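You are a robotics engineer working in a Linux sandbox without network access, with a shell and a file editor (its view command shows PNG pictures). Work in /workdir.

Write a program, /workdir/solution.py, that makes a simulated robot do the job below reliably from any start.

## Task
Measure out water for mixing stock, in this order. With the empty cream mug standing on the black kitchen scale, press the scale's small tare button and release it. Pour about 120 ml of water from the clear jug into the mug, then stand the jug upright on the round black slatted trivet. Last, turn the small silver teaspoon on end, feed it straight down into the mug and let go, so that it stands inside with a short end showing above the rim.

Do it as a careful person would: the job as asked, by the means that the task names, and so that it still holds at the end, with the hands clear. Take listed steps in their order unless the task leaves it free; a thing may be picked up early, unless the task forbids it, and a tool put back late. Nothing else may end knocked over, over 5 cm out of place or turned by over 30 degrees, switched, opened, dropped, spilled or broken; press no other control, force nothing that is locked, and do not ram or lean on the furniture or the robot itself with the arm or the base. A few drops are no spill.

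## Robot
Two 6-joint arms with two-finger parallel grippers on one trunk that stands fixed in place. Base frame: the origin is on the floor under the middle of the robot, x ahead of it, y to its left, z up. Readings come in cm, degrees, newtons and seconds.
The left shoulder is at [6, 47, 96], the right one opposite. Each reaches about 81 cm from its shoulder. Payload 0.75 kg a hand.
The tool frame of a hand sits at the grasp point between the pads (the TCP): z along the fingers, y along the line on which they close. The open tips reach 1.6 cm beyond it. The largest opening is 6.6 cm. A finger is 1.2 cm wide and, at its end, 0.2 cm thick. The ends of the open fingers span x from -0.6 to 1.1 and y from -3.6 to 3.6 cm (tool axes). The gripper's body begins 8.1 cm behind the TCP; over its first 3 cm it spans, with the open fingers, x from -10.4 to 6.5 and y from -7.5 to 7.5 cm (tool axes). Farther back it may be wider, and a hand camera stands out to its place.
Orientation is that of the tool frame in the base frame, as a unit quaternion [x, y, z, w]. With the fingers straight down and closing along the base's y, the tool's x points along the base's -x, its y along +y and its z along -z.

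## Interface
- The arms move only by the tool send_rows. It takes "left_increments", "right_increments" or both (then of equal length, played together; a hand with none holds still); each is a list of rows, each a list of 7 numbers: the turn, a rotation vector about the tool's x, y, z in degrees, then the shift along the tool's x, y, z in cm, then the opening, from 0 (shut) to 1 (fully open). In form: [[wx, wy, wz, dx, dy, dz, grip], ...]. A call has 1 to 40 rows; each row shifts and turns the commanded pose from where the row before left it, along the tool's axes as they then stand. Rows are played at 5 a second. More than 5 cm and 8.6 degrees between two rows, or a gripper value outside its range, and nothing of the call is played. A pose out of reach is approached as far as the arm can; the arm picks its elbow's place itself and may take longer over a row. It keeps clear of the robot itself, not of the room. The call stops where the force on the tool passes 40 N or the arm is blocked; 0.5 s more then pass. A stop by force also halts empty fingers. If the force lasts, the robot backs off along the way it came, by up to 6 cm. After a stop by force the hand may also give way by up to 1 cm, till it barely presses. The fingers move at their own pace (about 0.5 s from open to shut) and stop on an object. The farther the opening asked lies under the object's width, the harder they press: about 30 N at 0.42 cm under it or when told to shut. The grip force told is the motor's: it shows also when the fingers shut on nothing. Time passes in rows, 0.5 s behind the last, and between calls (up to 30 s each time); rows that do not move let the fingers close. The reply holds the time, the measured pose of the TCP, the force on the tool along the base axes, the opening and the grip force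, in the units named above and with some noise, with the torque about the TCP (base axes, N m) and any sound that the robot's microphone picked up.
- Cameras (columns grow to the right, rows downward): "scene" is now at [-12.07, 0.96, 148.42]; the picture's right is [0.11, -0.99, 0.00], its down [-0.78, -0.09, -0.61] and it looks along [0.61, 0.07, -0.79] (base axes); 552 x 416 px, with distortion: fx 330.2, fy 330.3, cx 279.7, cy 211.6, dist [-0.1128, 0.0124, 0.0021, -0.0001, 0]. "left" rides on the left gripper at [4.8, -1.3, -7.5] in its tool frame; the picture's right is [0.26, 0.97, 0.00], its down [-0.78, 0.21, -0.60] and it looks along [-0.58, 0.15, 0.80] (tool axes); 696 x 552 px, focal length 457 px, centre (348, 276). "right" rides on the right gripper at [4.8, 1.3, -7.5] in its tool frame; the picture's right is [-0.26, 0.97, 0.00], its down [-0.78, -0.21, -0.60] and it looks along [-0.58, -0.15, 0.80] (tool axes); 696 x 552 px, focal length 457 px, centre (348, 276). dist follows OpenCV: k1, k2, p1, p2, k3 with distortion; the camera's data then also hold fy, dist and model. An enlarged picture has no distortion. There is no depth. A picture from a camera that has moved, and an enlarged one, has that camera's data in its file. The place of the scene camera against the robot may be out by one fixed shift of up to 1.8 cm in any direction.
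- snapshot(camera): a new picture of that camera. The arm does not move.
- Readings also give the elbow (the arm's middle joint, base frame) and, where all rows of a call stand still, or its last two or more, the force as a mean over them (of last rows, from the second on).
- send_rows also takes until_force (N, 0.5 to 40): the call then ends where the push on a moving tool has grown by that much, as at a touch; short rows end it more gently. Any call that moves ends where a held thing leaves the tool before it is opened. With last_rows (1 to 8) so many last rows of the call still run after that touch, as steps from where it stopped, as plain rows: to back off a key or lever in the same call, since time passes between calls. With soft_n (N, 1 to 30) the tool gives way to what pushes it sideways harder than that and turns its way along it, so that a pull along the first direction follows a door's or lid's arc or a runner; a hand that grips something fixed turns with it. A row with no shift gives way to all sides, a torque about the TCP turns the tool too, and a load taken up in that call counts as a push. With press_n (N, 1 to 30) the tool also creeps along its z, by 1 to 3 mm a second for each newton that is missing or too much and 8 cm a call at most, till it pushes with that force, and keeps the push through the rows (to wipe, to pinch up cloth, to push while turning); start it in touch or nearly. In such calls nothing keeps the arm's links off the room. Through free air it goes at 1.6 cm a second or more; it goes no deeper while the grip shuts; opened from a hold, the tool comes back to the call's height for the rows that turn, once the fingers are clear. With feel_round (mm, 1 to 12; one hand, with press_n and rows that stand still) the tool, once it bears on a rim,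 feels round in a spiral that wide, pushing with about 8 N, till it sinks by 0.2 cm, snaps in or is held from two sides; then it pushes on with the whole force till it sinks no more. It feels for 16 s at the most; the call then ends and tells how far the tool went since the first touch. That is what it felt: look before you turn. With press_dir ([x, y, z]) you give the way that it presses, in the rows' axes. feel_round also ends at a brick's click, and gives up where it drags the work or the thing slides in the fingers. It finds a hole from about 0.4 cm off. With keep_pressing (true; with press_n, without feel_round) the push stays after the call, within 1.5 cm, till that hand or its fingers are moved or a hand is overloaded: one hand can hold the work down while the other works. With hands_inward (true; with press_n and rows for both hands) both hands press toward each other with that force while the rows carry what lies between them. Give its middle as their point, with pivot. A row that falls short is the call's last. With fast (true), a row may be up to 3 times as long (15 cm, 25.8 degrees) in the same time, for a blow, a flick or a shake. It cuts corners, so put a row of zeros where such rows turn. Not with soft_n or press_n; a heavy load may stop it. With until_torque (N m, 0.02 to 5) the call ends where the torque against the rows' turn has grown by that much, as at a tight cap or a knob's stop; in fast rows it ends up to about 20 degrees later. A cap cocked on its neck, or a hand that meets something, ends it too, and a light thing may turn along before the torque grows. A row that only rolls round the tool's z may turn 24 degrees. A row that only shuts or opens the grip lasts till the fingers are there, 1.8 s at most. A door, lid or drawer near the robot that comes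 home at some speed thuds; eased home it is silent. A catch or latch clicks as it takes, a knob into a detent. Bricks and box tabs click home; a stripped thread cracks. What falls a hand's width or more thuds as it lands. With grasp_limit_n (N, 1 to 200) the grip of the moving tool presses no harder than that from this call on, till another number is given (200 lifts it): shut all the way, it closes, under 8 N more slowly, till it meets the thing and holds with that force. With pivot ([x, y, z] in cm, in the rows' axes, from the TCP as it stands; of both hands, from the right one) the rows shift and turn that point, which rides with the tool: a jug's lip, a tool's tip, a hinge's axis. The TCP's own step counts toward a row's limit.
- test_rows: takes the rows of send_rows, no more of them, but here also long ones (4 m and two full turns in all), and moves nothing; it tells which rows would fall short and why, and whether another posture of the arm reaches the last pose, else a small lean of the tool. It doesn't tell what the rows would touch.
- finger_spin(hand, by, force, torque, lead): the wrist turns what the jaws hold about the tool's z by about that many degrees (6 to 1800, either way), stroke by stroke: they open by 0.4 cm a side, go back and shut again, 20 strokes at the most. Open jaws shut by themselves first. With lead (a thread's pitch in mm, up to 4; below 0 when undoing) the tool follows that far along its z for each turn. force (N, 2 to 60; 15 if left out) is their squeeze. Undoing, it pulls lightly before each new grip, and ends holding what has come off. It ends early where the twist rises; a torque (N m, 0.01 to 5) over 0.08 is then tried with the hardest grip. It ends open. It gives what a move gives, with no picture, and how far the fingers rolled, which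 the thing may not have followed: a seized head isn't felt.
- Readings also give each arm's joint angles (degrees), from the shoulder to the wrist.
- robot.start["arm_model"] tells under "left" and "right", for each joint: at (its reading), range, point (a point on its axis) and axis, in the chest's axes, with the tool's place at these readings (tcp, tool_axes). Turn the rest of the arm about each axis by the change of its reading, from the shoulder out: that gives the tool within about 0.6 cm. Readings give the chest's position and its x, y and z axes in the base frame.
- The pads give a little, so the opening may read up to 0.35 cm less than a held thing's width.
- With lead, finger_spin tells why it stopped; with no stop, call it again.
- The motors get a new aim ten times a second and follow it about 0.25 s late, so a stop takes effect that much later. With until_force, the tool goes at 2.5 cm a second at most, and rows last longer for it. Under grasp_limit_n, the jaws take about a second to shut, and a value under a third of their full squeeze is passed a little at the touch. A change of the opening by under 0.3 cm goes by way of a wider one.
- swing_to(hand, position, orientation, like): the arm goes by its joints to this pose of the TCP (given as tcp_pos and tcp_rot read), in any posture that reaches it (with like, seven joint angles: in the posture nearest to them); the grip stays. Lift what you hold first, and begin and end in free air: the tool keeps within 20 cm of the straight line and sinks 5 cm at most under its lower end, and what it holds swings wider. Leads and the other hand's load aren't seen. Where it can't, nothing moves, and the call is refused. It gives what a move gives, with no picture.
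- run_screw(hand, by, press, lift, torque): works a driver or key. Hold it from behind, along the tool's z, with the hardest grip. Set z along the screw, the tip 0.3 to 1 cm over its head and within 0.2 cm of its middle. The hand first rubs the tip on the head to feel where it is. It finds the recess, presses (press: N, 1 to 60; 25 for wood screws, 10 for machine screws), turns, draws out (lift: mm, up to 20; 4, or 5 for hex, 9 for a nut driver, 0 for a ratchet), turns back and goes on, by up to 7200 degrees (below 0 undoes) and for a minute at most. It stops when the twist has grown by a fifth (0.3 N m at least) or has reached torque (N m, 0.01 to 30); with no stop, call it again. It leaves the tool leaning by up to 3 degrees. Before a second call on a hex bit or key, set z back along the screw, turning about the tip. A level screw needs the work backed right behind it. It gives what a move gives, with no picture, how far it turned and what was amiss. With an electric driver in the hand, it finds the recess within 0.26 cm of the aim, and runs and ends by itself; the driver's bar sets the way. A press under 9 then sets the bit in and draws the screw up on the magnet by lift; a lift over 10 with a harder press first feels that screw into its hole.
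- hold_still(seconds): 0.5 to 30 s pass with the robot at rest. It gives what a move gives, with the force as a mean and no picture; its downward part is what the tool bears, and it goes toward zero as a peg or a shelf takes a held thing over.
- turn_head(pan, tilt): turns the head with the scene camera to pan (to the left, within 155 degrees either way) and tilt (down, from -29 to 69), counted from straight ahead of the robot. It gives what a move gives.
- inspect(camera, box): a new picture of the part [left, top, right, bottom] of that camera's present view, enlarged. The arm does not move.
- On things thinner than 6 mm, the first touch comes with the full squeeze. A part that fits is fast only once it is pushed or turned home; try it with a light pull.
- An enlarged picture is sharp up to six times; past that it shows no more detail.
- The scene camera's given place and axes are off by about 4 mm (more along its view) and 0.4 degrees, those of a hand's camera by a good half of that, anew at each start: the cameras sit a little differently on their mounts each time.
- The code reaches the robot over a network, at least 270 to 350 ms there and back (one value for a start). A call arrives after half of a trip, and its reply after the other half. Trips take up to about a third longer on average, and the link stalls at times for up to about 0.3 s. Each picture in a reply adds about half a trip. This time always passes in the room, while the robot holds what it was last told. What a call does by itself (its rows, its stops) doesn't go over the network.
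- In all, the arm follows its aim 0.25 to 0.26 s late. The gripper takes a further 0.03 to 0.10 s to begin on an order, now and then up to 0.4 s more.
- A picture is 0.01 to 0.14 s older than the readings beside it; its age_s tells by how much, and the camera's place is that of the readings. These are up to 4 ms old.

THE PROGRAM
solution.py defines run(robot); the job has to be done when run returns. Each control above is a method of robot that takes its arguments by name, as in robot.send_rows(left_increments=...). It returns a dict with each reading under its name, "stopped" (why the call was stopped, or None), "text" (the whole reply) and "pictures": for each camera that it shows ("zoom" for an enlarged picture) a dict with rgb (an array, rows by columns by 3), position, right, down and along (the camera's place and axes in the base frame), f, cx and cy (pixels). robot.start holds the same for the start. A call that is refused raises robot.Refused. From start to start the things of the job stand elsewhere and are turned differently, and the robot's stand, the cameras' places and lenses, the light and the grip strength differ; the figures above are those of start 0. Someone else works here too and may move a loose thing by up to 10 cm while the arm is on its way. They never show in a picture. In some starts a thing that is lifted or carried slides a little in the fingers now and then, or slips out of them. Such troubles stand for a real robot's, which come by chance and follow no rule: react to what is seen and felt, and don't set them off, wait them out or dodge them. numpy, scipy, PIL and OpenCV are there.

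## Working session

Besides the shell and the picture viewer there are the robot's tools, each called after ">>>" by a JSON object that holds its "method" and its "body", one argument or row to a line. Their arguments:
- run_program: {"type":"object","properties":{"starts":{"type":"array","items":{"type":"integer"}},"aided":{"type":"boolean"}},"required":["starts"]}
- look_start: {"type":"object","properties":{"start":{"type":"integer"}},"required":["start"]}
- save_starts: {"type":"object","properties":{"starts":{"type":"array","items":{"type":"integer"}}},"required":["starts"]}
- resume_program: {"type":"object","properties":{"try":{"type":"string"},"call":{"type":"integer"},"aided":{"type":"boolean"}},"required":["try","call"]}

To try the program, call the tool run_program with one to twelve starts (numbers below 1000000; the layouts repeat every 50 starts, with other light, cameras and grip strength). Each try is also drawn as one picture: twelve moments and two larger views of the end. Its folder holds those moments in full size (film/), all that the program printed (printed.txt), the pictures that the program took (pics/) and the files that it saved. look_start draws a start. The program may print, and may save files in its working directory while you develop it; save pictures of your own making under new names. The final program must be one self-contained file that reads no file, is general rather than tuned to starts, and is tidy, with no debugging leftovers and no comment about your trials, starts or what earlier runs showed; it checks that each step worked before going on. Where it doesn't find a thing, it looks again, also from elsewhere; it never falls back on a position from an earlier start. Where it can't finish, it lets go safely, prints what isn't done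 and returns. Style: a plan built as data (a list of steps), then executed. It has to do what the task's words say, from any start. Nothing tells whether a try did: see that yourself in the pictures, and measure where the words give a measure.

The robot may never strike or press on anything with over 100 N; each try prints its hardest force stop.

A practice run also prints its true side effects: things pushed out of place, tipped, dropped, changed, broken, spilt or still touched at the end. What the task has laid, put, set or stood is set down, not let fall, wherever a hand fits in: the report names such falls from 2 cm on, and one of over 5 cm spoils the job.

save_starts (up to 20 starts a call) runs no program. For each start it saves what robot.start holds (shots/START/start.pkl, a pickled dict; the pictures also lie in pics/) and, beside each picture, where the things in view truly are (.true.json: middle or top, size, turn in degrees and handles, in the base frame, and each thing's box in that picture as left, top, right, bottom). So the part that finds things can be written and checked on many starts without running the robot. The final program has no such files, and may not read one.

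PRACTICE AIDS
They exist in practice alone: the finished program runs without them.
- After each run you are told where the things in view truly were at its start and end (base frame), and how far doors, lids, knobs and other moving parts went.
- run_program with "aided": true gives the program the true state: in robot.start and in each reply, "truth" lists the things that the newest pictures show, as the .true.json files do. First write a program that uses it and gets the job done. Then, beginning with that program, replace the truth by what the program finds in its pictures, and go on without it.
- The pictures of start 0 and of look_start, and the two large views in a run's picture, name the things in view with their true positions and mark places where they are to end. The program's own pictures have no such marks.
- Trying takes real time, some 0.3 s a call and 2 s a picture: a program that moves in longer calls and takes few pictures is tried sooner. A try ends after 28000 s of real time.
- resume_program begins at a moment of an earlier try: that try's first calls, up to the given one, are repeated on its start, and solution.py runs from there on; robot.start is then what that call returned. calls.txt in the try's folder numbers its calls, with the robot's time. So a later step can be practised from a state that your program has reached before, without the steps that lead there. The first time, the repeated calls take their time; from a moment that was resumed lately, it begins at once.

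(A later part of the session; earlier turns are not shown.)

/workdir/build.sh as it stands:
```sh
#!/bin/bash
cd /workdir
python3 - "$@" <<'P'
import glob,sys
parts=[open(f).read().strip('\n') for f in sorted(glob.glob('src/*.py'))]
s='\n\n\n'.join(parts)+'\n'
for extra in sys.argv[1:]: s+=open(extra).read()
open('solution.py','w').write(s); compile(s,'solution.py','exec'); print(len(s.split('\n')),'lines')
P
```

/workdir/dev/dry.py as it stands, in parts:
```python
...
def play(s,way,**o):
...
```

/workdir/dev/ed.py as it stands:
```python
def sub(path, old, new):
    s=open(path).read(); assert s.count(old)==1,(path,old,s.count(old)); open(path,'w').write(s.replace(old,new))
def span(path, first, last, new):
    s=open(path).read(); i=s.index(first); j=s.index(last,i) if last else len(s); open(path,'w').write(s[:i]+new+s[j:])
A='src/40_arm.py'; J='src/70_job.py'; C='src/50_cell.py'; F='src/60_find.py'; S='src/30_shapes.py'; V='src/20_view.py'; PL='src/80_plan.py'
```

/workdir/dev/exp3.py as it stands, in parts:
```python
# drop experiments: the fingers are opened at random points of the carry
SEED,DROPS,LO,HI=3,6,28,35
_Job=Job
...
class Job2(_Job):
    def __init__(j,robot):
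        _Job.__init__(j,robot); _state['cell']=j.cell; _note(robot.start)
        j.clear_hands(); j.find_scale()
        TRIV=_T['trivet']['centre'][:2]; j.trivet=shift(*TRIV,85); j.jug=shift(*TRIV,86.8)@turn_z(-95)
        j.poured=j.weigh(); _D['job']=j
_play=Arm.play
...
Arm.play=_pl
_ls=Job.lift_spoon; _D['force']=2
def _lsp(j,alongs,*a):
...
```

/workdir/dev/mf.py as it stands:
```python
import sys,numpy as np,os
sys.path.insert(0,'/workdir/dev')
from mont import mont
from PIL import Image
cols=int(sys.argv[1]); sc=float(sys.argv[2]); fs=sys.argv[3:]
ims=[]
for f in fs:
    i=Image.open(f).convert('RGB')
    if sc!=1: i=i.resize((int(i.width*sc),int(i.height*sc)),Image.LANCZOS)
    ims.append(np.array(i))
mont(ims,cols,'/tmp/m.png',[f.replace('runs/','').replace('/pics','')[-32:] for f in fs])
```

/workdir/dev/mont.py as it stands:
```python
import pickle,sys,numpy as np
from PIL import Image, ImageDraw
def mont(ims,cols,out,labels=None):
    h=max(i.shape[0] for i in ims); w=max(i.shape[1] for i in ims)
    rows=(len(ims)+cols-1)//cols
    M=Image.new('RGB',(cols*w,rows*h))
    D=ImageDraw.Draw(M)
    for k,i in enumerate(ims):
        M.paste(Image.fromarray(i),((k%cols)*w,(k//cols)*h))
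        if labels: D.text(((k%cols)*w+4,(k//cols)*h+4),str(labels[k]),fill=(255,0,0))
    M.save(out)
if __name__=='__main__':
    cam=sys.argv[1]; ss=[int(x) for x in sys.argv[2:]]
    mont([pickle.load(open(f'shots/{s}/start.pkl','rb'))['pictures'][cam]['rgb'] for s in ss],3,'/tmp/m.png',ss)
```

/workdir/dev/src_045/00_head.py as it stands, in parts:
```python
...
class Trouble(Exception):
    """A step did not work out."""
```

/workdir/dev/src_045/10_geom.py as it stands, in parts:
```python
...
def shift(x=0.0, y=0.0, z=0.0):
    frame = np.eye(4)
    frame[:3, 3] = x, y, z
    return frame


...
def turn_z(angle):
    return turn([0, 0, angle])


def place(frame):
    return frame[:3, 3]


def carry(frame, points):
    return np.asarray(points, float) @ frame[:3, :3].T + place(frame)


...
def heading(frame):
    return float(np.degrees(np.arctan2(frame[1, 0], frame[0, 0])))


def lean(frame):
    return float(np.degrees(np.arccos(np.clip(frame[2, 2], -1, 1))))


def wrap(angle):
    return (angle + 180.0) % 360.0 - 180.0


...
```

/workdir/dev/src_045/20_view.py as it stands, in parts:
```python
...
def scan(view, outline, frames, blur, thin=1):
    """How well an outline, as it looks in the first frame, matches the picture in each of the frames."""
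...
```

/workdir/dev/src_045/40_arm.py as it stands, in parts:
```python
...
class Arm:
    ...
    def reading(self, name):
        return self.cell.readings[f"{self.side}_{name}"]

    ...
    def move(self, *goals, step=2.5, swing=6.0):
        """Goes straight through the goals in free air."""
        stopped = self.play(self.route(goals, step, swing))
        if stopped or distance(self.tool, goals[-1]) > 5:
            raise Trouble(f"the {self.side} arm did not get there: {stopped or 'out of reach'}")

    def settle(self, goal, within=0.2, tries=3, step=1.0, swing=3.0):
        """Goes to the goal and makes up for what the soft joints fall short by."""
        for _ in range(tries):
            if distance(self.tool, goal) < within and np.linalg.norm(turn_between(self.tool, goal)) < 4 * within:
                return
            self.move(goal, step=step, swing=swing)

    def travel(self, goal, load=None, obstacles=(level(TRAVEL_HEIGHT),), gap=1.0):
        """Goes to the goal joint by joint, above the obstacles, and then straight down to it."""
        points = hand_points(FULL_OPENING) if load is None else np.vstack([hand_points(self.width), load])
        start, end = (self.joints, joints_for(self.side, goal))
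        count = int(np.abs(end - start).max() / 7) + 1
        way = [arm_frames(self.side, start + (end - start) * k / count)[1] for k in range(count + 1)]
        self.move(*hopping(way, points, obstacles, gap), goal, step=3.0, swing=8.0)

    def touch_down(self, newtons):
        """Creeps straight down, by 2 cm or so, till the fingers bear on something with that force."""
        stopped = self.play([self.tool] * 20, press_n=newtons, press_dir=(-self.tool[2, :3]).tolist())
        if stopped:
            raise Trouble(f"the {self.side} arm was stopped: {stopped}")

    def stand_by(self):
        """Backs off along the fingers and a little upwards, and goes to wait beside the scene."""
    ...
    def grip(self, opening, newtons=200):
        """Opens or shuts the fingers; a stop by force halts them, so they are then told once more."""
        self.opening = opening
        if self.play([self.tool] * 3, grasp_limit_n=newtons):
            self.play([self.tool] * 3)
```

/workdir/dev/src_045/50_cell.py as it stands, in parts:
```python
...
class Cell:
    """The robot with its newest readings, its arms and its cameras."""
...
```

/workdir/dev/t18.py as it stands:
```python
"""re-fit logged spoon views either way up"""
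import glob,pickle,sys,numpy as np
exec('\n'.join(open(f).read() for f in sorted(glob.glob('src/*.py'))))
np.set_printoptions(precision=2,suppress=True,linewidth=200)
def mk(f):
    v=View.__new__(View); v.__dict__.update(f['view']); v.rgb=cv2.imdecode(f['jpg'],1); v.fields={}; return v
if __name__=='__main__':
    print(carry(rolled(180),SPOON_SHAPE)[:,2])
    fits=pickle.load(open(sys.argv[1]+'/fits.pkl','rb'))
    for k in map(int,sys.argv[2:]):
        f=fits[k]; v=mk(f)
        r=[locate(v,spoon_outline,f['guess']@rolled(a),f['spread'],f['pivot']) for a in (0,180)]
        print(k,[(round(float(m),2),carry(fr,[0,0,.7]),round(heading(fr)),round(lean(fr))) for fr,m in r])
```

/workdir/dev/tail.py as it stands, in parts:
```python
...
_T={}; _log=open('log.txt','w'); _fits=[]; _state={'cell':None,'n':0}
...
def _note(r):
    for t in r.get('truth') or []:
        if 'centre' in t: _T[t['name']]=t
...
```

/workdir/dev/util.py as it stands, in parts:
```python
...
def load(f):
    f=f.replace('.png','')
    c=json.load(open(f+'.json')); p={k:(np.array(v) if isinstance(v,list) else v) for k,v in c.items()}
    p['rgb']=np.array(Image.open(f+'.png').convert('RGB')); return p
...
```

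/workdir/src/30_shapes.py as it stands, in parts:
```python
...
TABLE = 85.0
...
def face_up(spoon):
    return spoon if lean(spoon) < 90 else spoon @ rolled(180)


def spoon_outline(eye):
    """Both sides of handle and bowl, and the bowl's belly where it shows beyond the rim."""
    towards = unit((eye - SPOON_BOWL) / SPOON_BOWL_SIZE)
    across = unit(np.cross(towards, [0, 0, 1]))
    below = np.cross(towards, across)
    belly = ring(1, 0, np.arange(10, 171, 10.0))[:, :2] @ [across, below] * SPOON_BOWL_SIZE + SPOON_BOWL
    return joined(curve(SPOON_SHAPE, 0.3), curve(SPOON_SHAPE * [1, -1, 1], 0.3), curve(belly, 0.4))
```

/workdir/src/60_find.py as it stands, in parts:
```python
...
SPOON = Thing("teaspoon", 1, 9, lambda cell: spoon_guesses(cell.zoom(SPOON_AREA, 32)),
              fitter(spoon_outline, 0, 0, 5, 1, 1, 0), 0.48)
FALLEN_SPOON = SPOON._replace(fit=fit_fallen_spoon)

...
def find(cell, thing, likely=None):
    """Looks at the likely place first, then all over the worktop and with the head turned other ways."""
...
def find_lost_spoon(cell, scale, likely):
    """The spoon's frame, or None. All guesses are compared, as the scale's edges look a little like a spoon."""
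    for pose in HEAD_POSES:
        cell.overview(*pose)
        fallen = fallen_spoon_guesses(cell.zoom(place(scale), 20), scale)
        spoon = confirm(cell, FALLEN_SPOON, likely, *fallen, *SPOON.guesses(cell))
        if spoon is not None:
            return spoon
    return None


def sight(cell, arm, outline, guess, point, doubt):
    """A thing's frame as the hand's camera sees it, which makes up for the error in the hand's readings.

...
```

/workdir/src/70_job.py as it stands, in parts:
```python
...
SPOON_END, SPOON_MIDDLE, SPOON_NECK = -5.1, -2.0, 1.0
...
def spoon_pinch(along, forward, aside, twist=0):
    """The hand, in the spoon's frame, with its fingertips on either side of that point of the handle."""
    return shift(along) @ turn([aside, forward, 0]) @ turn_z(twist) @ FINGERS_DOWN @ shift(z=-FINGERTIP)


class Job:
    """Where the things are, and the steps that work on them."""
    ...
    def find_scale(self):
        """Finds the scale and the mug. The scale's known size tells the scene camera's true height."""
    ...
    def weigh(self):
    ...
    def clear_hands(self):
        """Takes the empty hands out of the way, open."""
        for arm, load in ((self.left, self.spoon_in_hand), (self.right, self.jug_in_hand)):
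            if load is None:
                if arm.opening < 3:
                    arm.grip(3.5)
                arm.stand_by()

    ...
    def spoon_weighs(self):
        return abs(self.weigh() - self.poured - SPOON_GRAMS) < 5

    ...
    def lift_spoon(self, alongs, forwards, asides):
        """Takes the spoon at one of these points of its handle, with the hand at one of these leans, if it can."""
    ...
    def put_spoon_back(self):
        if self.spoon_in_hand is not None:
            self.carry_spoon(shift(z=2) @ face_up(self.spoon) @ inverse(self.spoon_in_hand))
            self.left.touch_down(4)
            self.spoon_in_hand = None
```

View /tmp/m.png

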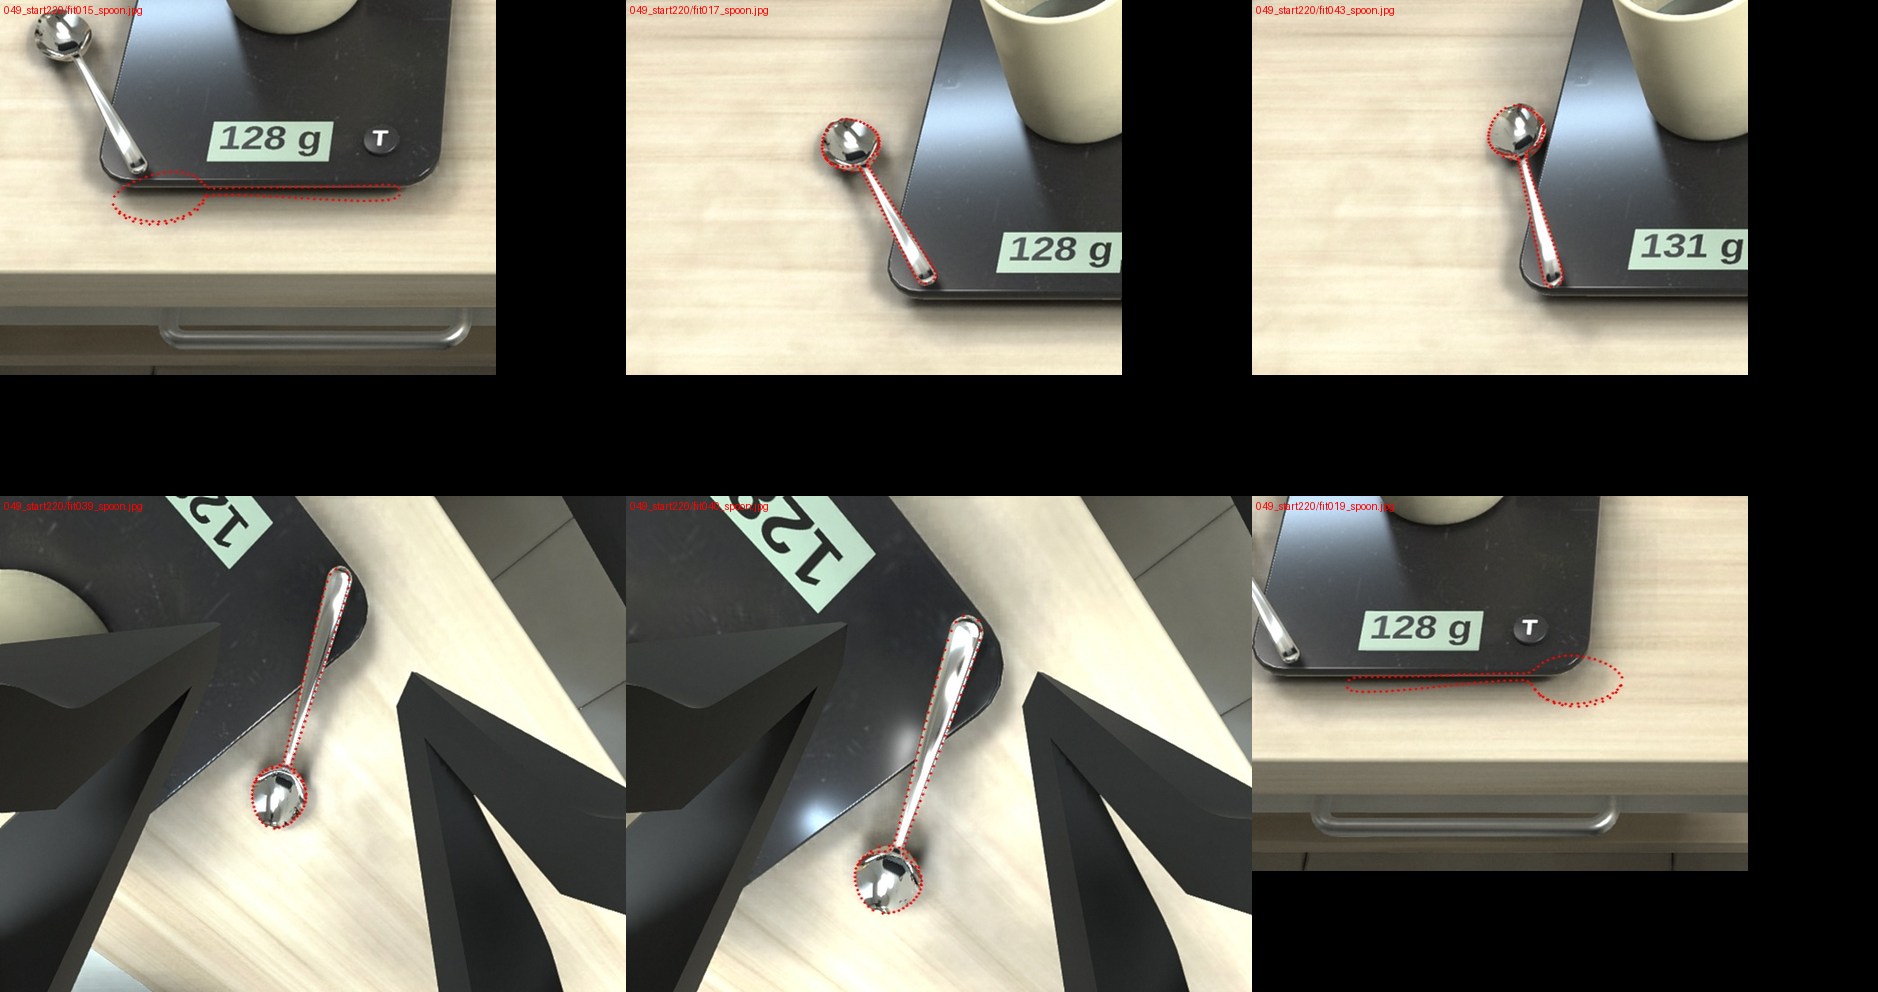

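```bash
cd /workdir; cat > dev/t19.py <<'P'
"""whole and bowl-only matches of logged scene-camera spoon fits, true and false"""
import sys; sys.argv,dirs=sys.argv[:1],sys.argv[1:]
exec(open('dev/t18.py').read().split("if __name__")[0])
def bowl_outline(eye):
    p,t=spoon_outline(eye); k=p[:,0]>2.5; return p[k],t[k]
R={True:[],False:[]}
for d in dirs:
    for k,f in enumerate(pickle.load(open(d+'/fits.pkl','rb'))):
        if f['nm']!='spoon' or f['pivot'] is not None or f['jpg'] is None or 'teaspoon' not in f['T'] or f['match']<0.3: continue
        t=f['T']['teaspoon']; fr=f['frame']
        err=np.linalg.norm(carry(fr,[0,0,.7])[:2]-t['centre'][:2]); dy=abs(wrap(heading(fr)-t['yaw']))
        ok=err<1.5 and dy<10
        if not ok and err<5: continue
        if ok and (lean(fr)>90)!=(t['tilt']>90): continue
        b=scan(mk(f),bowl_outline,fr[None],1.5)[0]
        R[bool(ok)].append((round(float(f['match']),2),round(float(b),2),d[5:],k))
for ok in R:
    a=np.array([r[:2] for r in R[ok]]); print(ok,len(a),'whole',np.percentile(a[:,0],[0,5,50,95,100]),'bowl',np.percentile(a[:,1],[0,5,50,95,100]),'mean',np.percentile(a.mean(1),[0,5,50,95,100]))
print(sorted(R[True],key=lambda r:r[0]+r[1])[:8]); print(sorted(R[False],key=lambda r:-r[0]-r[1])[:8])
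P
python3 dev/t19.py runs/045_start134 runs/047_start134 runs/048_start220 runs/049_start220 $(dirname $(ls runs/04[03]_*/fits.pkl runs/03[27]_*/fits.pkl runs/024_*/fits.pkl))
```

```text
True 90 whole [0.36 0.44 0.66 0.74 0.77] bowl [0.17 0.27 0.52 0.66 0.7 ] mean [0.27 0.36 0.59 0.69 0.73]
False 76 whole [0.3  0.3  0.34 0.41 0.41] bowl [-0.04 -0.03  0.1   0.22  0.27] mean [0.13 0.15 0.23 0.29 0.31]
[(0.36, 0.17, '049_start220', 119), (0.38, 0.21, '049_start220', 199), (0.41, 0.26, '049_start220', 173), (0.44, 0.27, '049_start220', 69), (0.44, 0.27, '049_start220', 149), (0.45, 0.27, '049_start220', 175), (0.45, 0.28, '049_start220', 123), (0.45, 0.29, '049_start220', 131)]
[(0.34, 0.27, '047_start134', 131), (0.34, 0.24, '048_start220', 106), (0.35, 0.23, '048_start220', 58), (0.36, 0.22, '049_start220', 46), (0.35, 0.22, '048_start220', 34), (0.34, 0.22, '048_start220', 76), (0.41, 0.15, '045_start134', 93), (0.33, 0.22, '049_start220', 72)]
```

```bash
cd /workdir; python3 - <<'P'
exec(open('dev/ed.py').read())
sub(F,'FALLEN_SPOON = SPOON._replace(fit=fit_fallen_spoon)','FALLEN_SPOON = SPOON._replace(fit=fit_fallen_spoon, least_match=0.42)')
sub(J,'''        if spoon is not None:
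            self.spoon = spoon
        elif self.spoon_weighs():
            self.spoon_let_go = True
        else:
            raise Trouble("the teaspoon was not found")
''','''        on_scale = spoon is not None and place(face_up(spoon))[2] > TABLE + 0.3
        if not on_scale and self.spoon_weighs():
            self.spoon_let_go = True
        elif spoon is None:
            raise Trouble("the teaspoon was not found")
        else:
            self.spoon = spoon
''')
E='dev/exp3.py'
sub(E,"_D['force']=2","_D['force']=0")
sub(E,"SEED,DROPS,LO,HI=3,6,28,35","SEED,DROPS,LO,HI=3,7,22,31")
sub(E,"j.poured=j.weigh();","j.poured=118; j.spoon=shift(30,40,85);")
P
./build.sh dev/tail.py dev/exp3.py; grep -c . runs/049_start220/calls.txt; sed -n 210,216p runs/049_start220/calls.txt
```

```text
1478 lines
321
210 311.2 s send_rows
211 312.9 s send_rows
212 315.3 s send_rows
213 318.8 s send_rows
214 319.1 s inspect
215 320.0 s inspect
216 321.9 s turn_head
```

>>> {"method": "resume_program", "body": {
  "try": "049_start220",
  "call": 213,
  "aided": true
}}

```text
start 220: the program ran to its end; ended at 1024 s after 459 calls; force stops 2, the hardest at 53 N; side effects: none; picture: runs/050_start220/film.png
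truly, at the start (base frame, cm): kitchen scale tare button middle [30.4, 10.0, 86.9], slid to -0.0 (shut 0.0, open 0.2); water jug middle [38.1, -14.1, 92.2], turned -74.0 degrees; mug middle [40.8, 13.7, 91.5], turned -90.0 degrees; trivet middle [59.3, -13.0, 85.9], turned 178.0 degrees; teaspoon middle [28.5, 43.6, 85.7], turned 45.0 degrees; kitchen scale middle [39.0, 15.5, 85.9], turned -90.0 degrees; sponge middle [64.0, -55.0, 92.6]
truly, at the end (base frame, cm): kitchen scale tare button middle [30.4, 10.0, 86.9], slid to -0.0 (shut 0.0, open 0.2); water jug middle [59.8, -13.2, 94.0], turned -94.0 degrees; mug middle [40.9, 13.7, 91.5], turned -90.0 degrees; trivet middle [59.3, -13.0, 85.9], turned 178.0 degrees; teaspoon middle [44.2, 22.7, 86.7], turned 111.0 degrees; heat knob middle [53.0, 45.8, 88.2], turned to -0.0 degrees (shut 0.0, open -250.0); kitchen scale middle [39.1, 15.5, 85.9], turned -90.0 degrees; sponge middle [64.0, -55.0, 92.6]
truly, parts that move: kitchen scale tare button slides from 0 (shut) to 2 (open) mm: -0 at the start, -0 to -0 on the way, -0 at the end; heat knob turns from 0 (shut) to -250 (open) degrees: -0 at the start, -0 to -0 on the way, -0 at the end; packet drawer slides from 0 (shut) to 330 (open) mm: 0 at the start, 0 to 0 on the way, 0 at the end; utensil drawer slides from 0 (shut) to 330 (open) mm: 0 at the start, 0 to 0 on the way, 0 at the end
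Could not turn the teaspoon on end: the left arm did not get there: stopped in row 11 (left hand): the held thing left the tool; the commanded pose is now the measured one.
Could not turn the teaspoon on end: the left arm did not get there: dropped on purpose.
Could not turn the teaspoon on end: the left arm did not get there: dropped on purpose.
Could not turn the teaspoon on end: the left arm did not get there: dropped on purpose.
Could not pick up the teaspoon: the hand's camera does not show the thing where it was.
Could not turn the teaspoon on end: the left arm did not get there: dropped on purpose.
Could not turn the teaspoon on end: the left arm did not get there: dropped on purpose.
Could not pick up the teaspoon: the fingers missed the teaspoon.
Could not stand the teaspoon in the mug: the left arm did not get there: dropped on purpose.
Could not find the teaspoon: the teaspoon was not found.
Could not find the teaspoon: the teaspoon was not found.
gave up
```

```bash
cd /workdir; L=runs/050_start220/log.txt; grep -E "DROPPED|TROUBLE|stopped|lift_spoon|weigh|spoon m=(0.4[2-9]|0.[5-9])" $L | grep -v "dropped on purpose" | sed -E 's/ moved \[[^]]*\] \[[^]]*\]//; s/ at \[[^]]*\]//; s/ q \[[^]]*\]//; s/teaspoon:/T/; s/ z \[[^]]*\]//' | awk '{k=$0; sub(/.*spoon m=/,"",k); if (k!=p) print; p=k}' | cut -c1-190 | awk '/fit#/{n++; if(n>3) next} !/fit#/{n=0} {print}'
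```

```text
[ 13 328.9] fit#6 spoon m=0.42 yaw 94 lean 0 ctr [27.6 16.1 85.7] | T[38.8, 39.1, 85.7] yaw 67.0 tilt 0
[ 14 328.9] fit#8 spoon m=0.43 yaw -92 lean 0 ctr [28.2 12.2 85.7] | T[38.8, 39.1, 85.7] yaw 67.0 tilt 0
[ 18 328.9] fit#16 spoon m=0.63 yaw 67 lean 0 ctr [39.  39.1 85.7] | T[38.8, 39.1, 85.7] yaw 67.0 tilt 0
[ 25 328.9] weigh 118
[ 28 352.4] fit#30 spoon m=0.72 yaw 67 lean 1 ctr [38.6 38.4 85.3] | T[38.8, 39.1, 85.7] yaw 67.0 tilt 0
[ 31 356.3] fit#31 spoon m=0.71 yaw 68 lean 2 ctr [38.6 38.7 85.4] | T[38.8, 39.1, 85.7] yaw 67.0 tilt 0
[ 35 367.3] === lift_spoon [-5.1] True [-5.1  0.   1.6] 0.78
[ 36 370.2]   left rows 25 pos [32.0, 34.12, 95.12] F [1.0, 0.3, -0.1] w 0.0 stopped in row 11 (left hand): the held thing left the tool; the commanded pose is now the measured one 
[ 36 370.2] TROUBLE the left arm did not get there: stopped in row 11 (left hand): the held thing left the tool; the commanded pose is now the measured one
[ 46 381.7] fit#34 spoon m=0.55 yaw 69 lean 0 ctr [33.5 39.2 85.7] | T[33.3, 38.9, 85.7] yaw 69.0 tilt 13
[ 46 381.7] fit#35 spoon m=0.54 yaw 68 lean 174 ctr [33.7 39.  85.5] | T[33.3, 38.9, 85.7] yaw 69.0 tilt 13
[ 52 381.7] fit#46 spoon m=0.57 yaw 69 lean 0 ctr [33.5 39.2 85.7] | T[33.3, 38.9, 85.7] yaw 69.0 tilt 13
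[ 59 381.7] weigh 118
[ 62 406.7] fit#60 spoon m=0.49 yaw 70 lean 2 ctr [33.1 38.7 85. ] | T[33.3, 38.9, 85.7] yaw 69.0 tilt 13
[ 64 409.6] fit#61 spoon m=0.48 yaw 72 lean 2 ctr [33.1 38.7 85.1] | T[33.3, 38.9, 85.7] yaw 69.0 tilt 13
[ 67 417.8]   left rows 3 pos [30.98, 34.11, 86.69] F [-0.8, -0.7, -2.8] w 0.82 stopped in row 1 (left hand): the force on the tool passed its limit at 49 N (the readings are from after the 
[ 69 421.7] === lift_spoon [-5.1] True [-5.1  0.   1.6] 0.82
[ 73 428.3] DROPPED at row 4 of 23 [28.5 33.3 98.3]
[ 83 439.4] fit#64 spoon m=0.66 yaw 74 lean 0 ctr [30.5 39.1 85.7] | T[30.4, 39.0, 85.7] yaw 73.0 tilt 0
[ 83 439.4] fit#65 spoon m=0.47 yaw 72 lean 174 ctr [30.7 39.2 85.5] | T[30.4, 39.0, 85.7] yaw 73.0 tilt 0
[ 89 439.4] fit#76 spoon m=0.64 yaw 74 lean 0 ctr [30.5 39.1 85.7] | T[30.4, 39.0, 85.7] yaw 73.0 tilt 0
[ 96 439.4] weigh 118
[101 466.5] fit#90 spoon m=0.70 yaw 74 lean 1 ctr [30.  38.3 85.3] | T[30.4, 39.0, 85.7] yaw 73.0 tilt 0
[104 470.5] fit#91 spoon m=0.69 yaw 75 lean 2 ctr [30.  38.5 85.4] | T[30.4, 39.0, 85.7] yaw 73.0 tilt 0
[107 478.5]   left rows 3 pos [27.92, 33.66, 86.71] F [-1.0, -1.4, -0.1] w 1.07 stopped in row 1 (left hand): the force on the tool passed its limit at 53 N (the readings are from after the 
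[109 482.8] === lift_spoon [-5.1] True [-5.1  0.   1.6] 0.77
[113 492.8] DROPPED at row 22 of 24 [ 38.9  37.9 105. ]
[124 506.1] fit#96 spoon m=0.55 yaw 48 lean 0 ctr [30.5 26.7 85.7] | T[30.4, 26.8, 85.7] yaw 51.0 tilt 18
[124 506.1] fit#97 spoon m=0.46 yaw 50 lean 174 ctr [30.5 27.  85.5] | T[30.4, 26.8, 85.7] yaw 51.0 tilt 18
[129 506.1] fit#106 spoon m=0.51 yaw 49 lean 0 ctr [30.5 26.8 85.7] | T[30.4, 26.8, 85.7] yaw 51.0 tilt 18
[136 506.1] weigh 118
[136 506.1] === lift_spoon [-5.1] False None 3.5
[141 532.5] fit#120 spoon m=0.51 yaw 51 lean 0 ctr [30.2 26.2 85.7] | T[30.4, 26.8, 85.7] yaw 51.0 tilt 18
[144 536.3] fit#121 spoon m=0.51 yaw 51 lean 0 ctr [30.2 26.4 85.8] | T[30.4, 26.8, 85.7] yaw 51.0 tilt 18
[149 548.4] === lift_spoon [1.0, -2.0, -5.1] True [1.  0.  1.6] 0.37
[155 564.1] fit#122 spoon m=0.54 yaw 64 lean 0 ctr [39.1 40.1 85.7] | T[38.9, 39.9, 85.7] yaw 64.0 tilt 13
[155 564.1] fit#123 spoon m=0.53 yaw 63 lean 174 ctr [39.3 40.2 85.5] | T[38.9, 39.9, 85.7] yaw 64.0 tilt 13
[158 570.9] fit#124 spoon m=0.53 yaw 66 lean 1 ctr [38.7 39.4 85.4] | T[38.9, 39.9, 85.7] yaw 64.0 tilt 13
[165 585.8] === lift_spoon [-5.1] True [-5.1  0.   1.6] 0.77
[169 595.8] DROPPED at row 23 of 24 [ 38.7  37.9 105.3]
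[180 609.1] fit#130 spoon m=0.59 yaw 123 lean 9 ctr [40.7 29.3 86.4] | T[40.6, 29.0, 86.5] yaw 125.0 tilt 21
[187 609.1] fit#144 spoon m=0.62 yaw 129 lean 0 ctr [41.4 29.7 85.7] | T[40.6, 29.0, 86.5] yaw 125.0 tilt 21
[192 609.1] weigh 124
[195 635.7] fit#154 spoon m=0.54 yaw 122 lean 2 ctr [40.1 28.7 85.5] | T[40.6, 29.0, 86.5] yaw 125.0 tilt 21
[199 640.7] TROUBLE the hand's camera does not show the thing where it was
[208 652.8] fit#158 spoon m=0.61 yaw 130 lean 0 ctr [41.3 29.7 85.7] | T[40.6, 29.0, 86.5] yaw 125.0 tilt 21
[209 652.8] fit#160 spoon m=0.60 yaw 123 lean 9 ctr [40.7 29.3 86.4] | T[40.6, 29.0, 86.5] yaw 125.0 tilt 21
[215 652.8] fit#172 spoon m=0.62 yaw 129 lean 0 ctr [41.4 29.7 85.7] | T[40.6, 29.0, 86.5] yaw 125.0 tilt 21
[221 652.8] weigh 124
[224 680.0] fit#184 spoon m=0.54 yaw 122 lean 1 ctr [40.2 28.7 85.8] | T[40.6, 29.0, 86.5] yaw 125.0 tilt 21
[234 698.5] === lift_spoon [-5.1] True [-5.1  0.   1.6] 0.15
[238 709.2] DROPPED at row 24 of 25 [ 38.9  38.  105.3]
[249 722.4] fit#190 spoon m=0.42 yaw 92 lean 0 ctr [28.2 15.7 85.7] | T[30.3, 38.9, 85.7] yaw -15.0 tilt 13
[254 722.4] fit#200 spoon m=0.55 yaw -12 lean 0 ctr [30.4 39.  85.7] | T[30.3, 38.9, 85.7] yaw -15.0 tilt 13
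[261 722.4] weigh 118
[264 746.9] fit#214 spoon m=0.54 yaw -12 lean 1 ctr [29.9 38.2 86. ] | T[30.3, 38.9, 85.7] yaw -15.0 tilt 13
[266 749.6] fit#215 spoon m=0.50 yaw -12 lean 2 ctr [30.1 38.5 85.9] | T[30.3, 38.9, 85.7] yaw -15.0 tilt 13
[270 760.7] === lift_spoon [-5.1] True [-5.1  0.   1.6] 0.15
[274 771.0] DROPPED at row 23 of 26 [ 39.   37.9 105. ]
[285 784.4] fit#220 spoon m=0.59 yaw 83 lean 11 ctr [35.8 27.  86.6] | T[35.7, 26.9, 86.6] yaw 84.0 tilt 12
[301 811.1] fit#244 spoon m=0.66 yaw 85 lean 11 ctr [35.6 26.4 86.7] | T[35.7, 26.9, 86.6] yaw 84.0 tilt 12
[304 814.8] fit#245 spoon m=0.71 yaw 85 lean 11 ctr [35.7 26.5 86.7] | T[35.7, 26.9, 86.6] yaw 84.0 tilt 12
[310 828.1] TROUBLE the fingers missed the teaspoon
[320 839.8] fit#248 spoon m=0.55 yaw 83 lean 11 ctr [35.5 26.3 86.6] | T[35.4, 26.2, 86.6] yaw 83.0 tilt 12
[321 839.8] fit#250 spoon m=0.56 yaw 83 lean 11 ctr [35.5 26.2 86.6] | T[35.4, 26.2, 86.6] yaw 83.0 tilt 12
[335 864.0] fit#274 spoon m=0.68 yaw 84 lean 11 ctr [35.3 25.6 86.7] | T[35.4, 26.2, 86.6] yaw 83.0 tilt 12
[343 880.0] === lift_spoon [-5.1] True [-4.9  0.   1.6] 0.82
[348 892.4] DROPPED at row 7 of 14 [ 40.6  24.  114.6]
[405 944.3] weigh 136
[405 944.3] TROUBLE the teaspoon was not found
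[459 1005.7] weigh 136
[459 1005.7] TROUBLE the teaspoon was not found
```

```bash
cd /workdir; L=runs/050_start220/log.txt; awk '/^\[3(5[0-9]|6[0-9])/' $L | grep "fit#" | sed -E 's/ moved \[[^]]*\] \[[^]]*\]//; s/ at \[[^]]*\]//; s/teaspoon:/T/' | cut -c1-150 | head -24; grep -E "^\[ (6[5-9])|^\[10[5-9]|^\[30[5-9]" $L | grep rows | sed -E 's/ q \[[^]]*\]//' | cut -c1-150; python3 dev/mf.py 2 1 runs/050_start220/fit280_spoon.jpg runs/050_start220/fit245_spoon.jpg $(ls runs/050_start220/film/* | tail -1)
```

```text
[352 902.7] fit#276 panel m=0.70 yaw -0 lean 0  | kitchen scale:[39.1, 15.5, 85.9] yaw -90.0 tilt 0 z [85.0, 86.8]
[353 902.7] fit#277 mug m=0.42 yaw -0 lean 0  | mug:[40.9, 13.7, 91.5] yaw -90.0 tilt 0 z [86.8, 96.3]
[358 905.9] fit#278 spoon m=0.15 yaw 87 lean 11 ctr [36.2 26.5 86.6] | T[44.2, 22.7, 86.7] yaw 111.0 tilt 13 z [84.5, 88.9]
[358 905.9] fit#279 spoon m=0.14 yaw 86 lean 175 ctr [37.  26.5 86.4] | T[44.2, 22.7, 86.7] yaw 111.0 tilt 13 z [84.5, 88.9]
[359 905.9] fit#280 spoon m=0.41 yaw 92 lean 0 ctr [28.2 15.6 85.7] | T[44.2, 22.7, 86.7] yaw 111.0 tilt 13 z [84.5, 88.9]
[359 905.9] fit#281 spoon m=0.36 yaw 93 lean 174 ctr [28.  16.1 85.5] | T[44.2, 22.7, 86.7] yaw 111.0 tilt 13 z [84.5, 88.9]
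[360 905.9] fit#282 spoon m=0.33 yaw -90 lean 0 ctr [28.1 12.6 85.7] | T[44.2, 22.7, 86.7] yaw 111.0 tilt 13 z [84.5, 88.9]
[360 905.9] fit#283 spoon m=0.26 yaw -88 lean 174 ctr [27.   9.6 85.5] | T[44.2, 22.7, 86.7] yaw 111.0 tilt 13 z [84.5, 88.9]
[361 905.9] fit#284 spoon m=0.25 yaw 102 lean 0 ctr [51.2 30.6 85.7] | T[44.2, 22.7, 86.7] yaw 111.0 tilt 13 z [84.5, 88.9]
[361 905.9] fit#285 spoon m=0.22 yaw 97 lean 174 ctr [51.6 30.9 85.5] | T[44.2, 22.7, 86.7] yaw 111.0 tilt 13 z [84.5, 88.9]
[362 905.9] fit#286 spoon m=0.20 yaw -98 lean 0 ctr [47.7 33.4 85.7] | T[44.2, 22.7, 86.7] yaw 111.0 tilt 13 z [84.5, 88.9]
[362 905.9] fit#287 spoon m=0.19 yaw -86 lean 174 ctr [46.4 33.7 85.5] | T[44.2, 22.7, 86.7] yaw 111.0 tilt 13 z [84.5, 88.9]
[363 905.9] fit#288 spoon m=0.29 yaw 1 lean 0 ctr [41.2  6.9 85.7] | T[44.2, 22.7, 86.7] yaw 111.0 tilt 13 z [84.5, 88.9]
[363 905.9] fit#289 spoon m=0.29 yaw 2 lean 174 ctr [41.8  7.  85.5] | T[44.2, 22.7, 86.7] yaw 111.0 tilt 13 z [84.5, 88.9]
[364 905.9] fit#290 spoon m=0.10 yaw 57 lean 0 ctr [53.5 11.1 85.7] | T[44.2, 22.7, 86.7] yaw 111.0 tilt 13 z [84.5, 88.9]
[364 905.9] fit#291 spoon m=0.16 yaw 64 lean 174 ctr [52.6 12.7 85.5] | T[44.2, 22.7, 86.7] yaw 111.0 tilt 13 z [84.5, 88.9]
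[365 905.9] fit#292 spoon m=0.28 yaw 175 lean 0 ctr [66.6 -7.2 85.7] | T[44.2, 22.7, 86.7] yaw 111.0 tilt 13 z [84.5, 88.9]
[365 905.9] fit#293 spoon m=0.29 yaw 176 lean 174 ctr [67.4 -7.3 85.5] | T[44.2, 22.7, 86.7] yaw 111.0 tilt 13 z [84.5, 88.9]
[366 905.9] fit#294 spoon m=0.26 yaw 132 lean 0 ctr [45.3 23.8 85.7] | T[44.2, 22.7, 86.7] yaw 111.0 tilt 13 z [84.5, 88.9]
[366 905.9] fit#295 spoon m=0.19 yaw 136 lean 174 ctr [46.3 24.2 85.5] | T[44.2, 22.7, 86.7] yaw 111.0 tilt 13 z [84.5, 88.9]
[367 905.9] fit#296 spoon m=-0.02 yaw -167 lean 0 ctr [52.9 17.9 85.7] | T[44.2, 22.7, 86.7] yaw 111.0 tilt 13 z [84.5, 88.9]
[367 905.9] fit#297 spoon m=-0.01 yaw -164 lean 174 ctr [52.6 18.5 85.5] | T[44.2, 22.7, 86.7] yaw 111.0 tilt 13 z [84.5, 88.9]
[368 905.9] fit#298 spoon m=0.20 yaw 153 lean 0 ctr [61.  34.5 85.7] | T[44.2, 22.7, 86.7] yaw 111.0 tilt 13 z [84.5, 88.9]
[368 905.9] fit#299 spoon m=0.18 yaw 149 lean 174 ctr [61.6 35.1 85.5] | T[44.2, 22.7, 86.7] yaw 111.0 tilt 13 z [84.5, 88.9]
[ 65 411.8]   left rows 2 pos [31.47, 33.9, 87.35] F [1.3, -0.2, 7.3] w 2.81  
[ 66 416.6]   left rows 20 pos [31.47, 33.93, 86.73] F [-1.2, 0.6, 15.5] w 2.84  
[ 67 417.8]   left rows 3 pos [30.98, 34.11, 86.69] F [-0.8, -0.7, -2.8] w 0.82 stopped in row 1 (left hand): the force on the tool passed its limit a
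[ 68 419.2]   left rows 3 pos [30.93, 34.12, 86.69] F [0.8, -1.4, 1.8] w 0.82  
[ 69 421.7]   left rows 8 pos [30.65, 34.29, 90.86] F [1.9, 0.5, -9.6] w 0.82  
[105 472.6]   left rows 2 pos [28.48, 33.52, 87.43] F [0.9, 1.2, 6.3] w 2.81  
[106 477.4]   left rows 20 pos [28.56, 33.53, 86.71] F [1.2, 0.5, 15.9] w 2.82  
[107 478.5]   left rows 3 pos [27.92, 33.66, 86.71] F [-1.0, -1.4, -0.1] w 1.07 stopped in row 1 (left hand): the force on the tool passed its limit a
[108 480.2]   left rows 3 pos [27.89, 33.65, 86.71] F [0.5, -1.7, 5.0] w 0.77  
[109 482.8]   left rows 8 pos [27.59, 33.94, 90.87] F [1.8, -1.0, -9.8] w 0.77  
[305 816.9]   left rows 2 pos [35.02, 21.67, 89.7] F [1.1, -1.1, 6.0] w 2.81  
[306 817.9]   left rows 1 pos [35.12, 21.8, 89.53] F [1.4, -1.6, 4.3] w 2.81  
[307 819.1]   left rows 1 pos [35.24, 22.06, 89.35] F [3.2, -3.0, 2.1] w 2.81  
[308 824.0]   left rows 20 pos [35.34, 22.06, 88.74] F [-1.9, 1.1, 10.6] w 2.82  
[309 825.7]   left rows 3 pos [35.29, 22.03, 88.75] F [-4.8, 2.7, 9.3] w 0.83  
```

View /tmp/m.png

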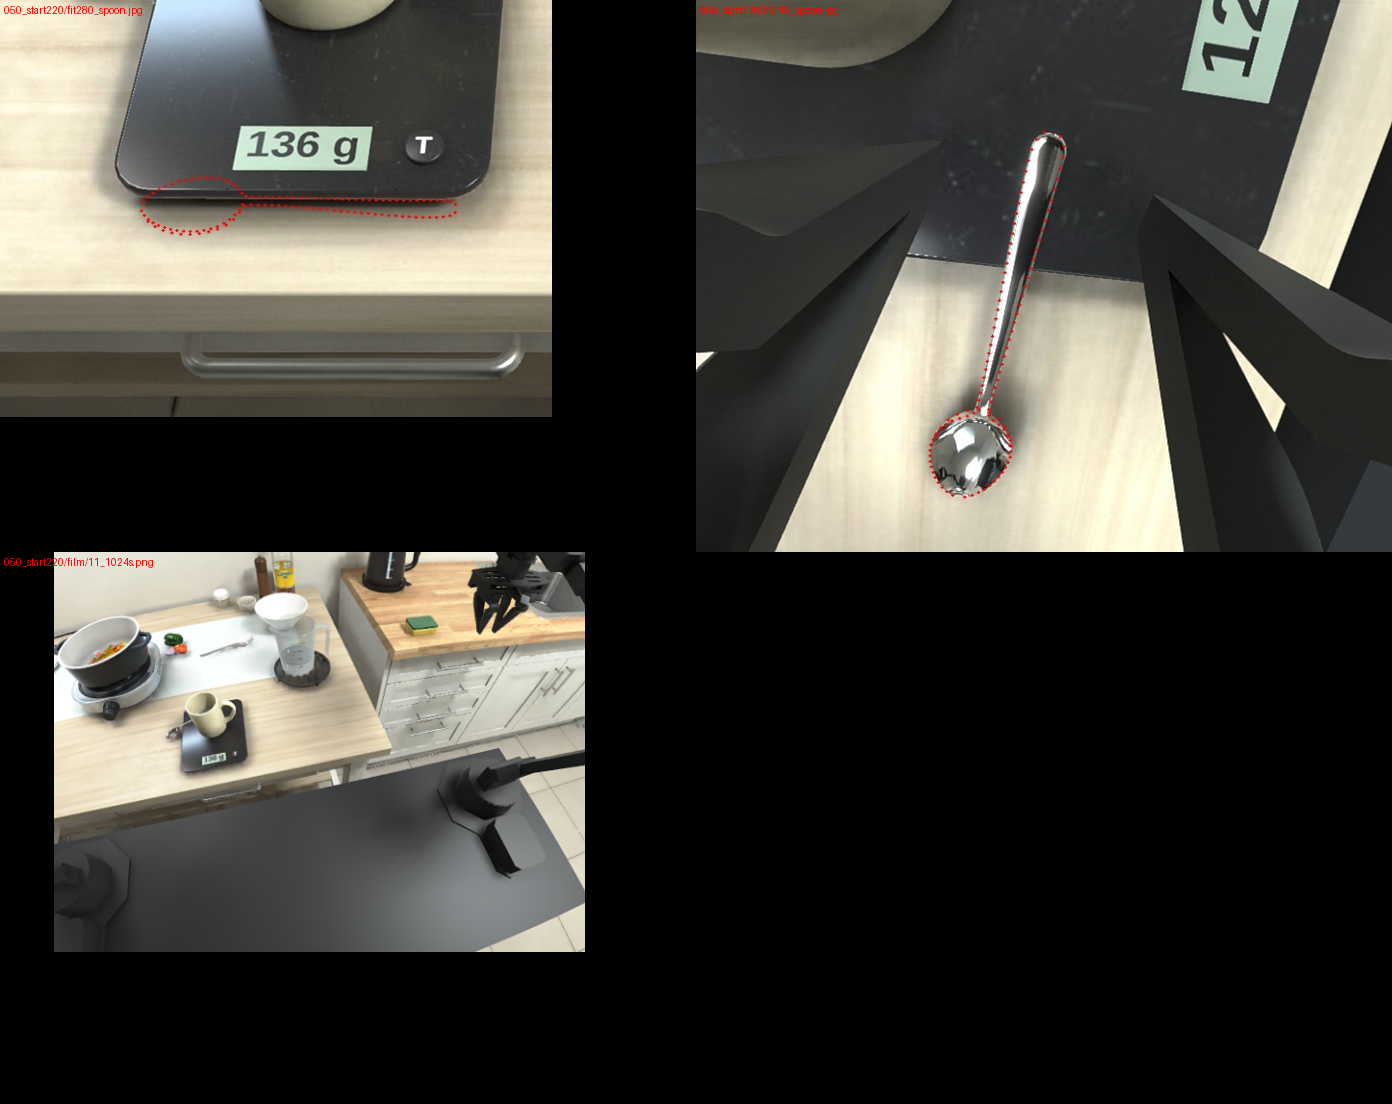

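```bash
cd /workdir; sed -n 278,281p runs/050_start220/calls.txt; cat > dev/exp4.py <<'P'

def run(robot):
    _note(robot.start); cell=Cell(robot); _state['cell']=cell; arm=cell.left; arm.opening=2.8
    def show(t): print(t,place(arm.tool),arm.reading('ft_force'),arm.width)
    show('start')
    MODE=0
    if MODE==0:
        arm.grip(0,6); show('soft'); arm.grip(0); show('hard')
    if MODE==1:
        arm.move(shift(z=0.15)@arm.tool); show('up'); arm.grip(0); show('hard')
    if MODE==2:
        arm.grip(0,30); show('30'); arm.grip(0); show('hard')
    if MODE==3:
        arm.grip(0); show('hard')
    arm.move(shift(z=5)@arm.tool,step=0.7); show('lifted')
P
./build.sh dev/tail.py dev/exp4.py
```

```text
278 411.8 s send_rows
279 416.6 s send_rows
280 417.8 s send_rows
281 419.2 s send_rows
1443 lines
```

>>> {"method": "resume_program", "body": {
  "try": "050_start220",
  "call": 279
}}

```text
start 220: the program ran to its end; ended at 427 s after 3 calls; force stops 0; side effects: none; picture: runs/051_start220/film.png
truly, at the start (base frame, cm): kitchen scale tare button middle [30.4, 10.0, 86.9], slid to -0.0 (shut 0.0, open 0.2); water jug middle [38.1, -14.1, 92.2], turned -74.0 degrees; mug middle [40.8, 13.7, 91.5], turned -90.0 degrees; trivet middle [59.3, -13.0, 85.9], turned 178.0 degrees; teaspoon middle [28.5, 43.6, 85.7], turned 45.0 degrees; kitchen scale middle [39.0, 15.5, 85.9], turned -90.0 degrees; sponge middle [64.0, -55.0, 92.6]
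truly, at the end (base frame, cm): kitchen scale tare button middle [30.4, 10.0, 86.9], slid to -0.0 (shut 0.0, open 0.2); water jug middle [59.8, -13.2, 94.0], turned -94.0 degrees; mug middle [40.8, 13.7, 91.5], turned -90.0 degrees; trivet middle [59.3, -13.0, 85.9], turned 178.0 degrees; teaspoon middle [37.1, 27.8, 86.6], turned 84.0 degrees; kitchen scale middle [39.0, 15.5, 85.9], turned -90.0 degrees; heat knob middle [53.0, 45.8, 88.2], turned to -0.0 degrees (shut 0.0, open -250.0); packet drawer middle [47.6, 14.5, 73.7], slid to 0.0 (shut 0.0, open 33.0); cooking pot middle [70.0, 45.0, 97.3], turned -105.0 degrees; hot plate middle [68.6, 45.8, 88.7], turned -90.0 degrees; shrimp middle [74.3, 48.5, 93.4], turned -87.0 degrees; sausage slice middle [75.6, 50.6, 93.8], turned -43.0 degrees; tomato half middle [80.6, 26.6, 86.1]; red onion wedge middle [80.8, 30.8, 86.0], turned 148.0 degrees; fork middle [77.5, 10.5, 86.1], turned -82.0 degrees; sponge middle [64.0, -55.0, 92.6]
truly, parts that move: kitchen scale tare button slides from 0 (shut) to 2 (open) mm: -0 at the start, -0 to -0 on the way, -0 at the end; heat knob turns from 0 (shut) to -250 (open) degrees: -0 at the start, -0 to -0 on the way, -0 at the end; packet drawer slides from 0 (shut) to 330 (open) mm: 0 at the start, 0 to 0 on the way, 0 at the end; utensil drawer slides from 0 (shut) to 330 (open) mm: 0 at the start, 0 to 0 on the way, 0 at the end
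start [41.5 28.3 98.5] [-10.6, 2.8, 2.2] 2.79
soft [41.7 28.2 98.5] [-7.7, 0.0, 2.7] 0.0
hard [41.7 28.2 98.5] [-6.8, 0.2, 2.4] 0.0
lifted [ 41.8  28.3 102.3] [2.6, -1.6, -8.2] 0.0
```

```bash
cd /workdir; cat > dev/exp4.py <<'P'

def run(robot):
    _note(robot.start); j=Job(robot); _state['cell']=j.cell; arm=j.left; j.clear_hands(); j.find_scale()
    TRIV=_T['trivet']['centre'][:2]; j.trivet=shift(*TRIV,85); j.jug=shift(*TRIV,86.8)@turn_z(-95)
    j.spoon=find(j.cell,SPOON); j.lift_spoon([SPOON_END],(0,),(0,))
    j.spoon=shift(31.5,39,85)@turn_z(72); j.put_spoon_back(); j.clear_hands()
    rng=np.random.default_rng(0); pinch=spoon_pinch(SPOON_END,0,0)
    spoon=find(j.cell,FALLEN_SPOON,j.spoon); arm.opening=4.5; arm.travel(shift(z=8)@spoon@pinch); arm.settle(shift(z=8)@spoon@pinch)
    spoon=sight(j.cell,arm,spoon_outline,spoon,(SPOON_END,0,0),0.8)
    for k in range(24):
        mode=k%3
        try:
            arm.opening=4.5; arm.settle(shift(z=3)@spoon@pinch,tries=2); spoon=sight(j.cell,arm,spoon_outline,spoon,(SPOON_END,0,0),0.6)
            arm.opening=2.8; arm.settle(shift(z=1.2)@spoon@pinch); arm.touch_down(4)
            p,f=place(arm.tool),arm.reading('ft_force'); arm.opening=0
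            if mode==2: arm.opening=2.8; arm.move(shift(z=0.15)@arm.tool); arm.opening=0
            s=arm.play([arm.tool]*3,grasp_limit_n=[200,6,200][mode]); w=arm.width; d=place(arm.tool)-p
            if mode==1 or s: s=arm.play([arm.tool]*3,grasp_limit_n=200) or s
            w2=arm.width; d2=place(arm.tool)-p; arm.move(shift(z=2.5)@arm.tool,step=0.7)
            print(mode,'z %.2f'%p[2],f,'drag %.2f %.2f'%(np.linalg.norm(d[:2]),np.linalg.norm(d2[:2])),'w',w,w2,arm.width,(s or '')[60:85])
            arm.move(shift(z=0.8)@spoon@pinch); arm.touch_down(4); arm.grip(4.5)
        except Trouble as t: print(mode,t); break
    arm.stand_by()
P
./build.sh dev/tail.py dev/exp4.py
```

```text
1451 lines
```

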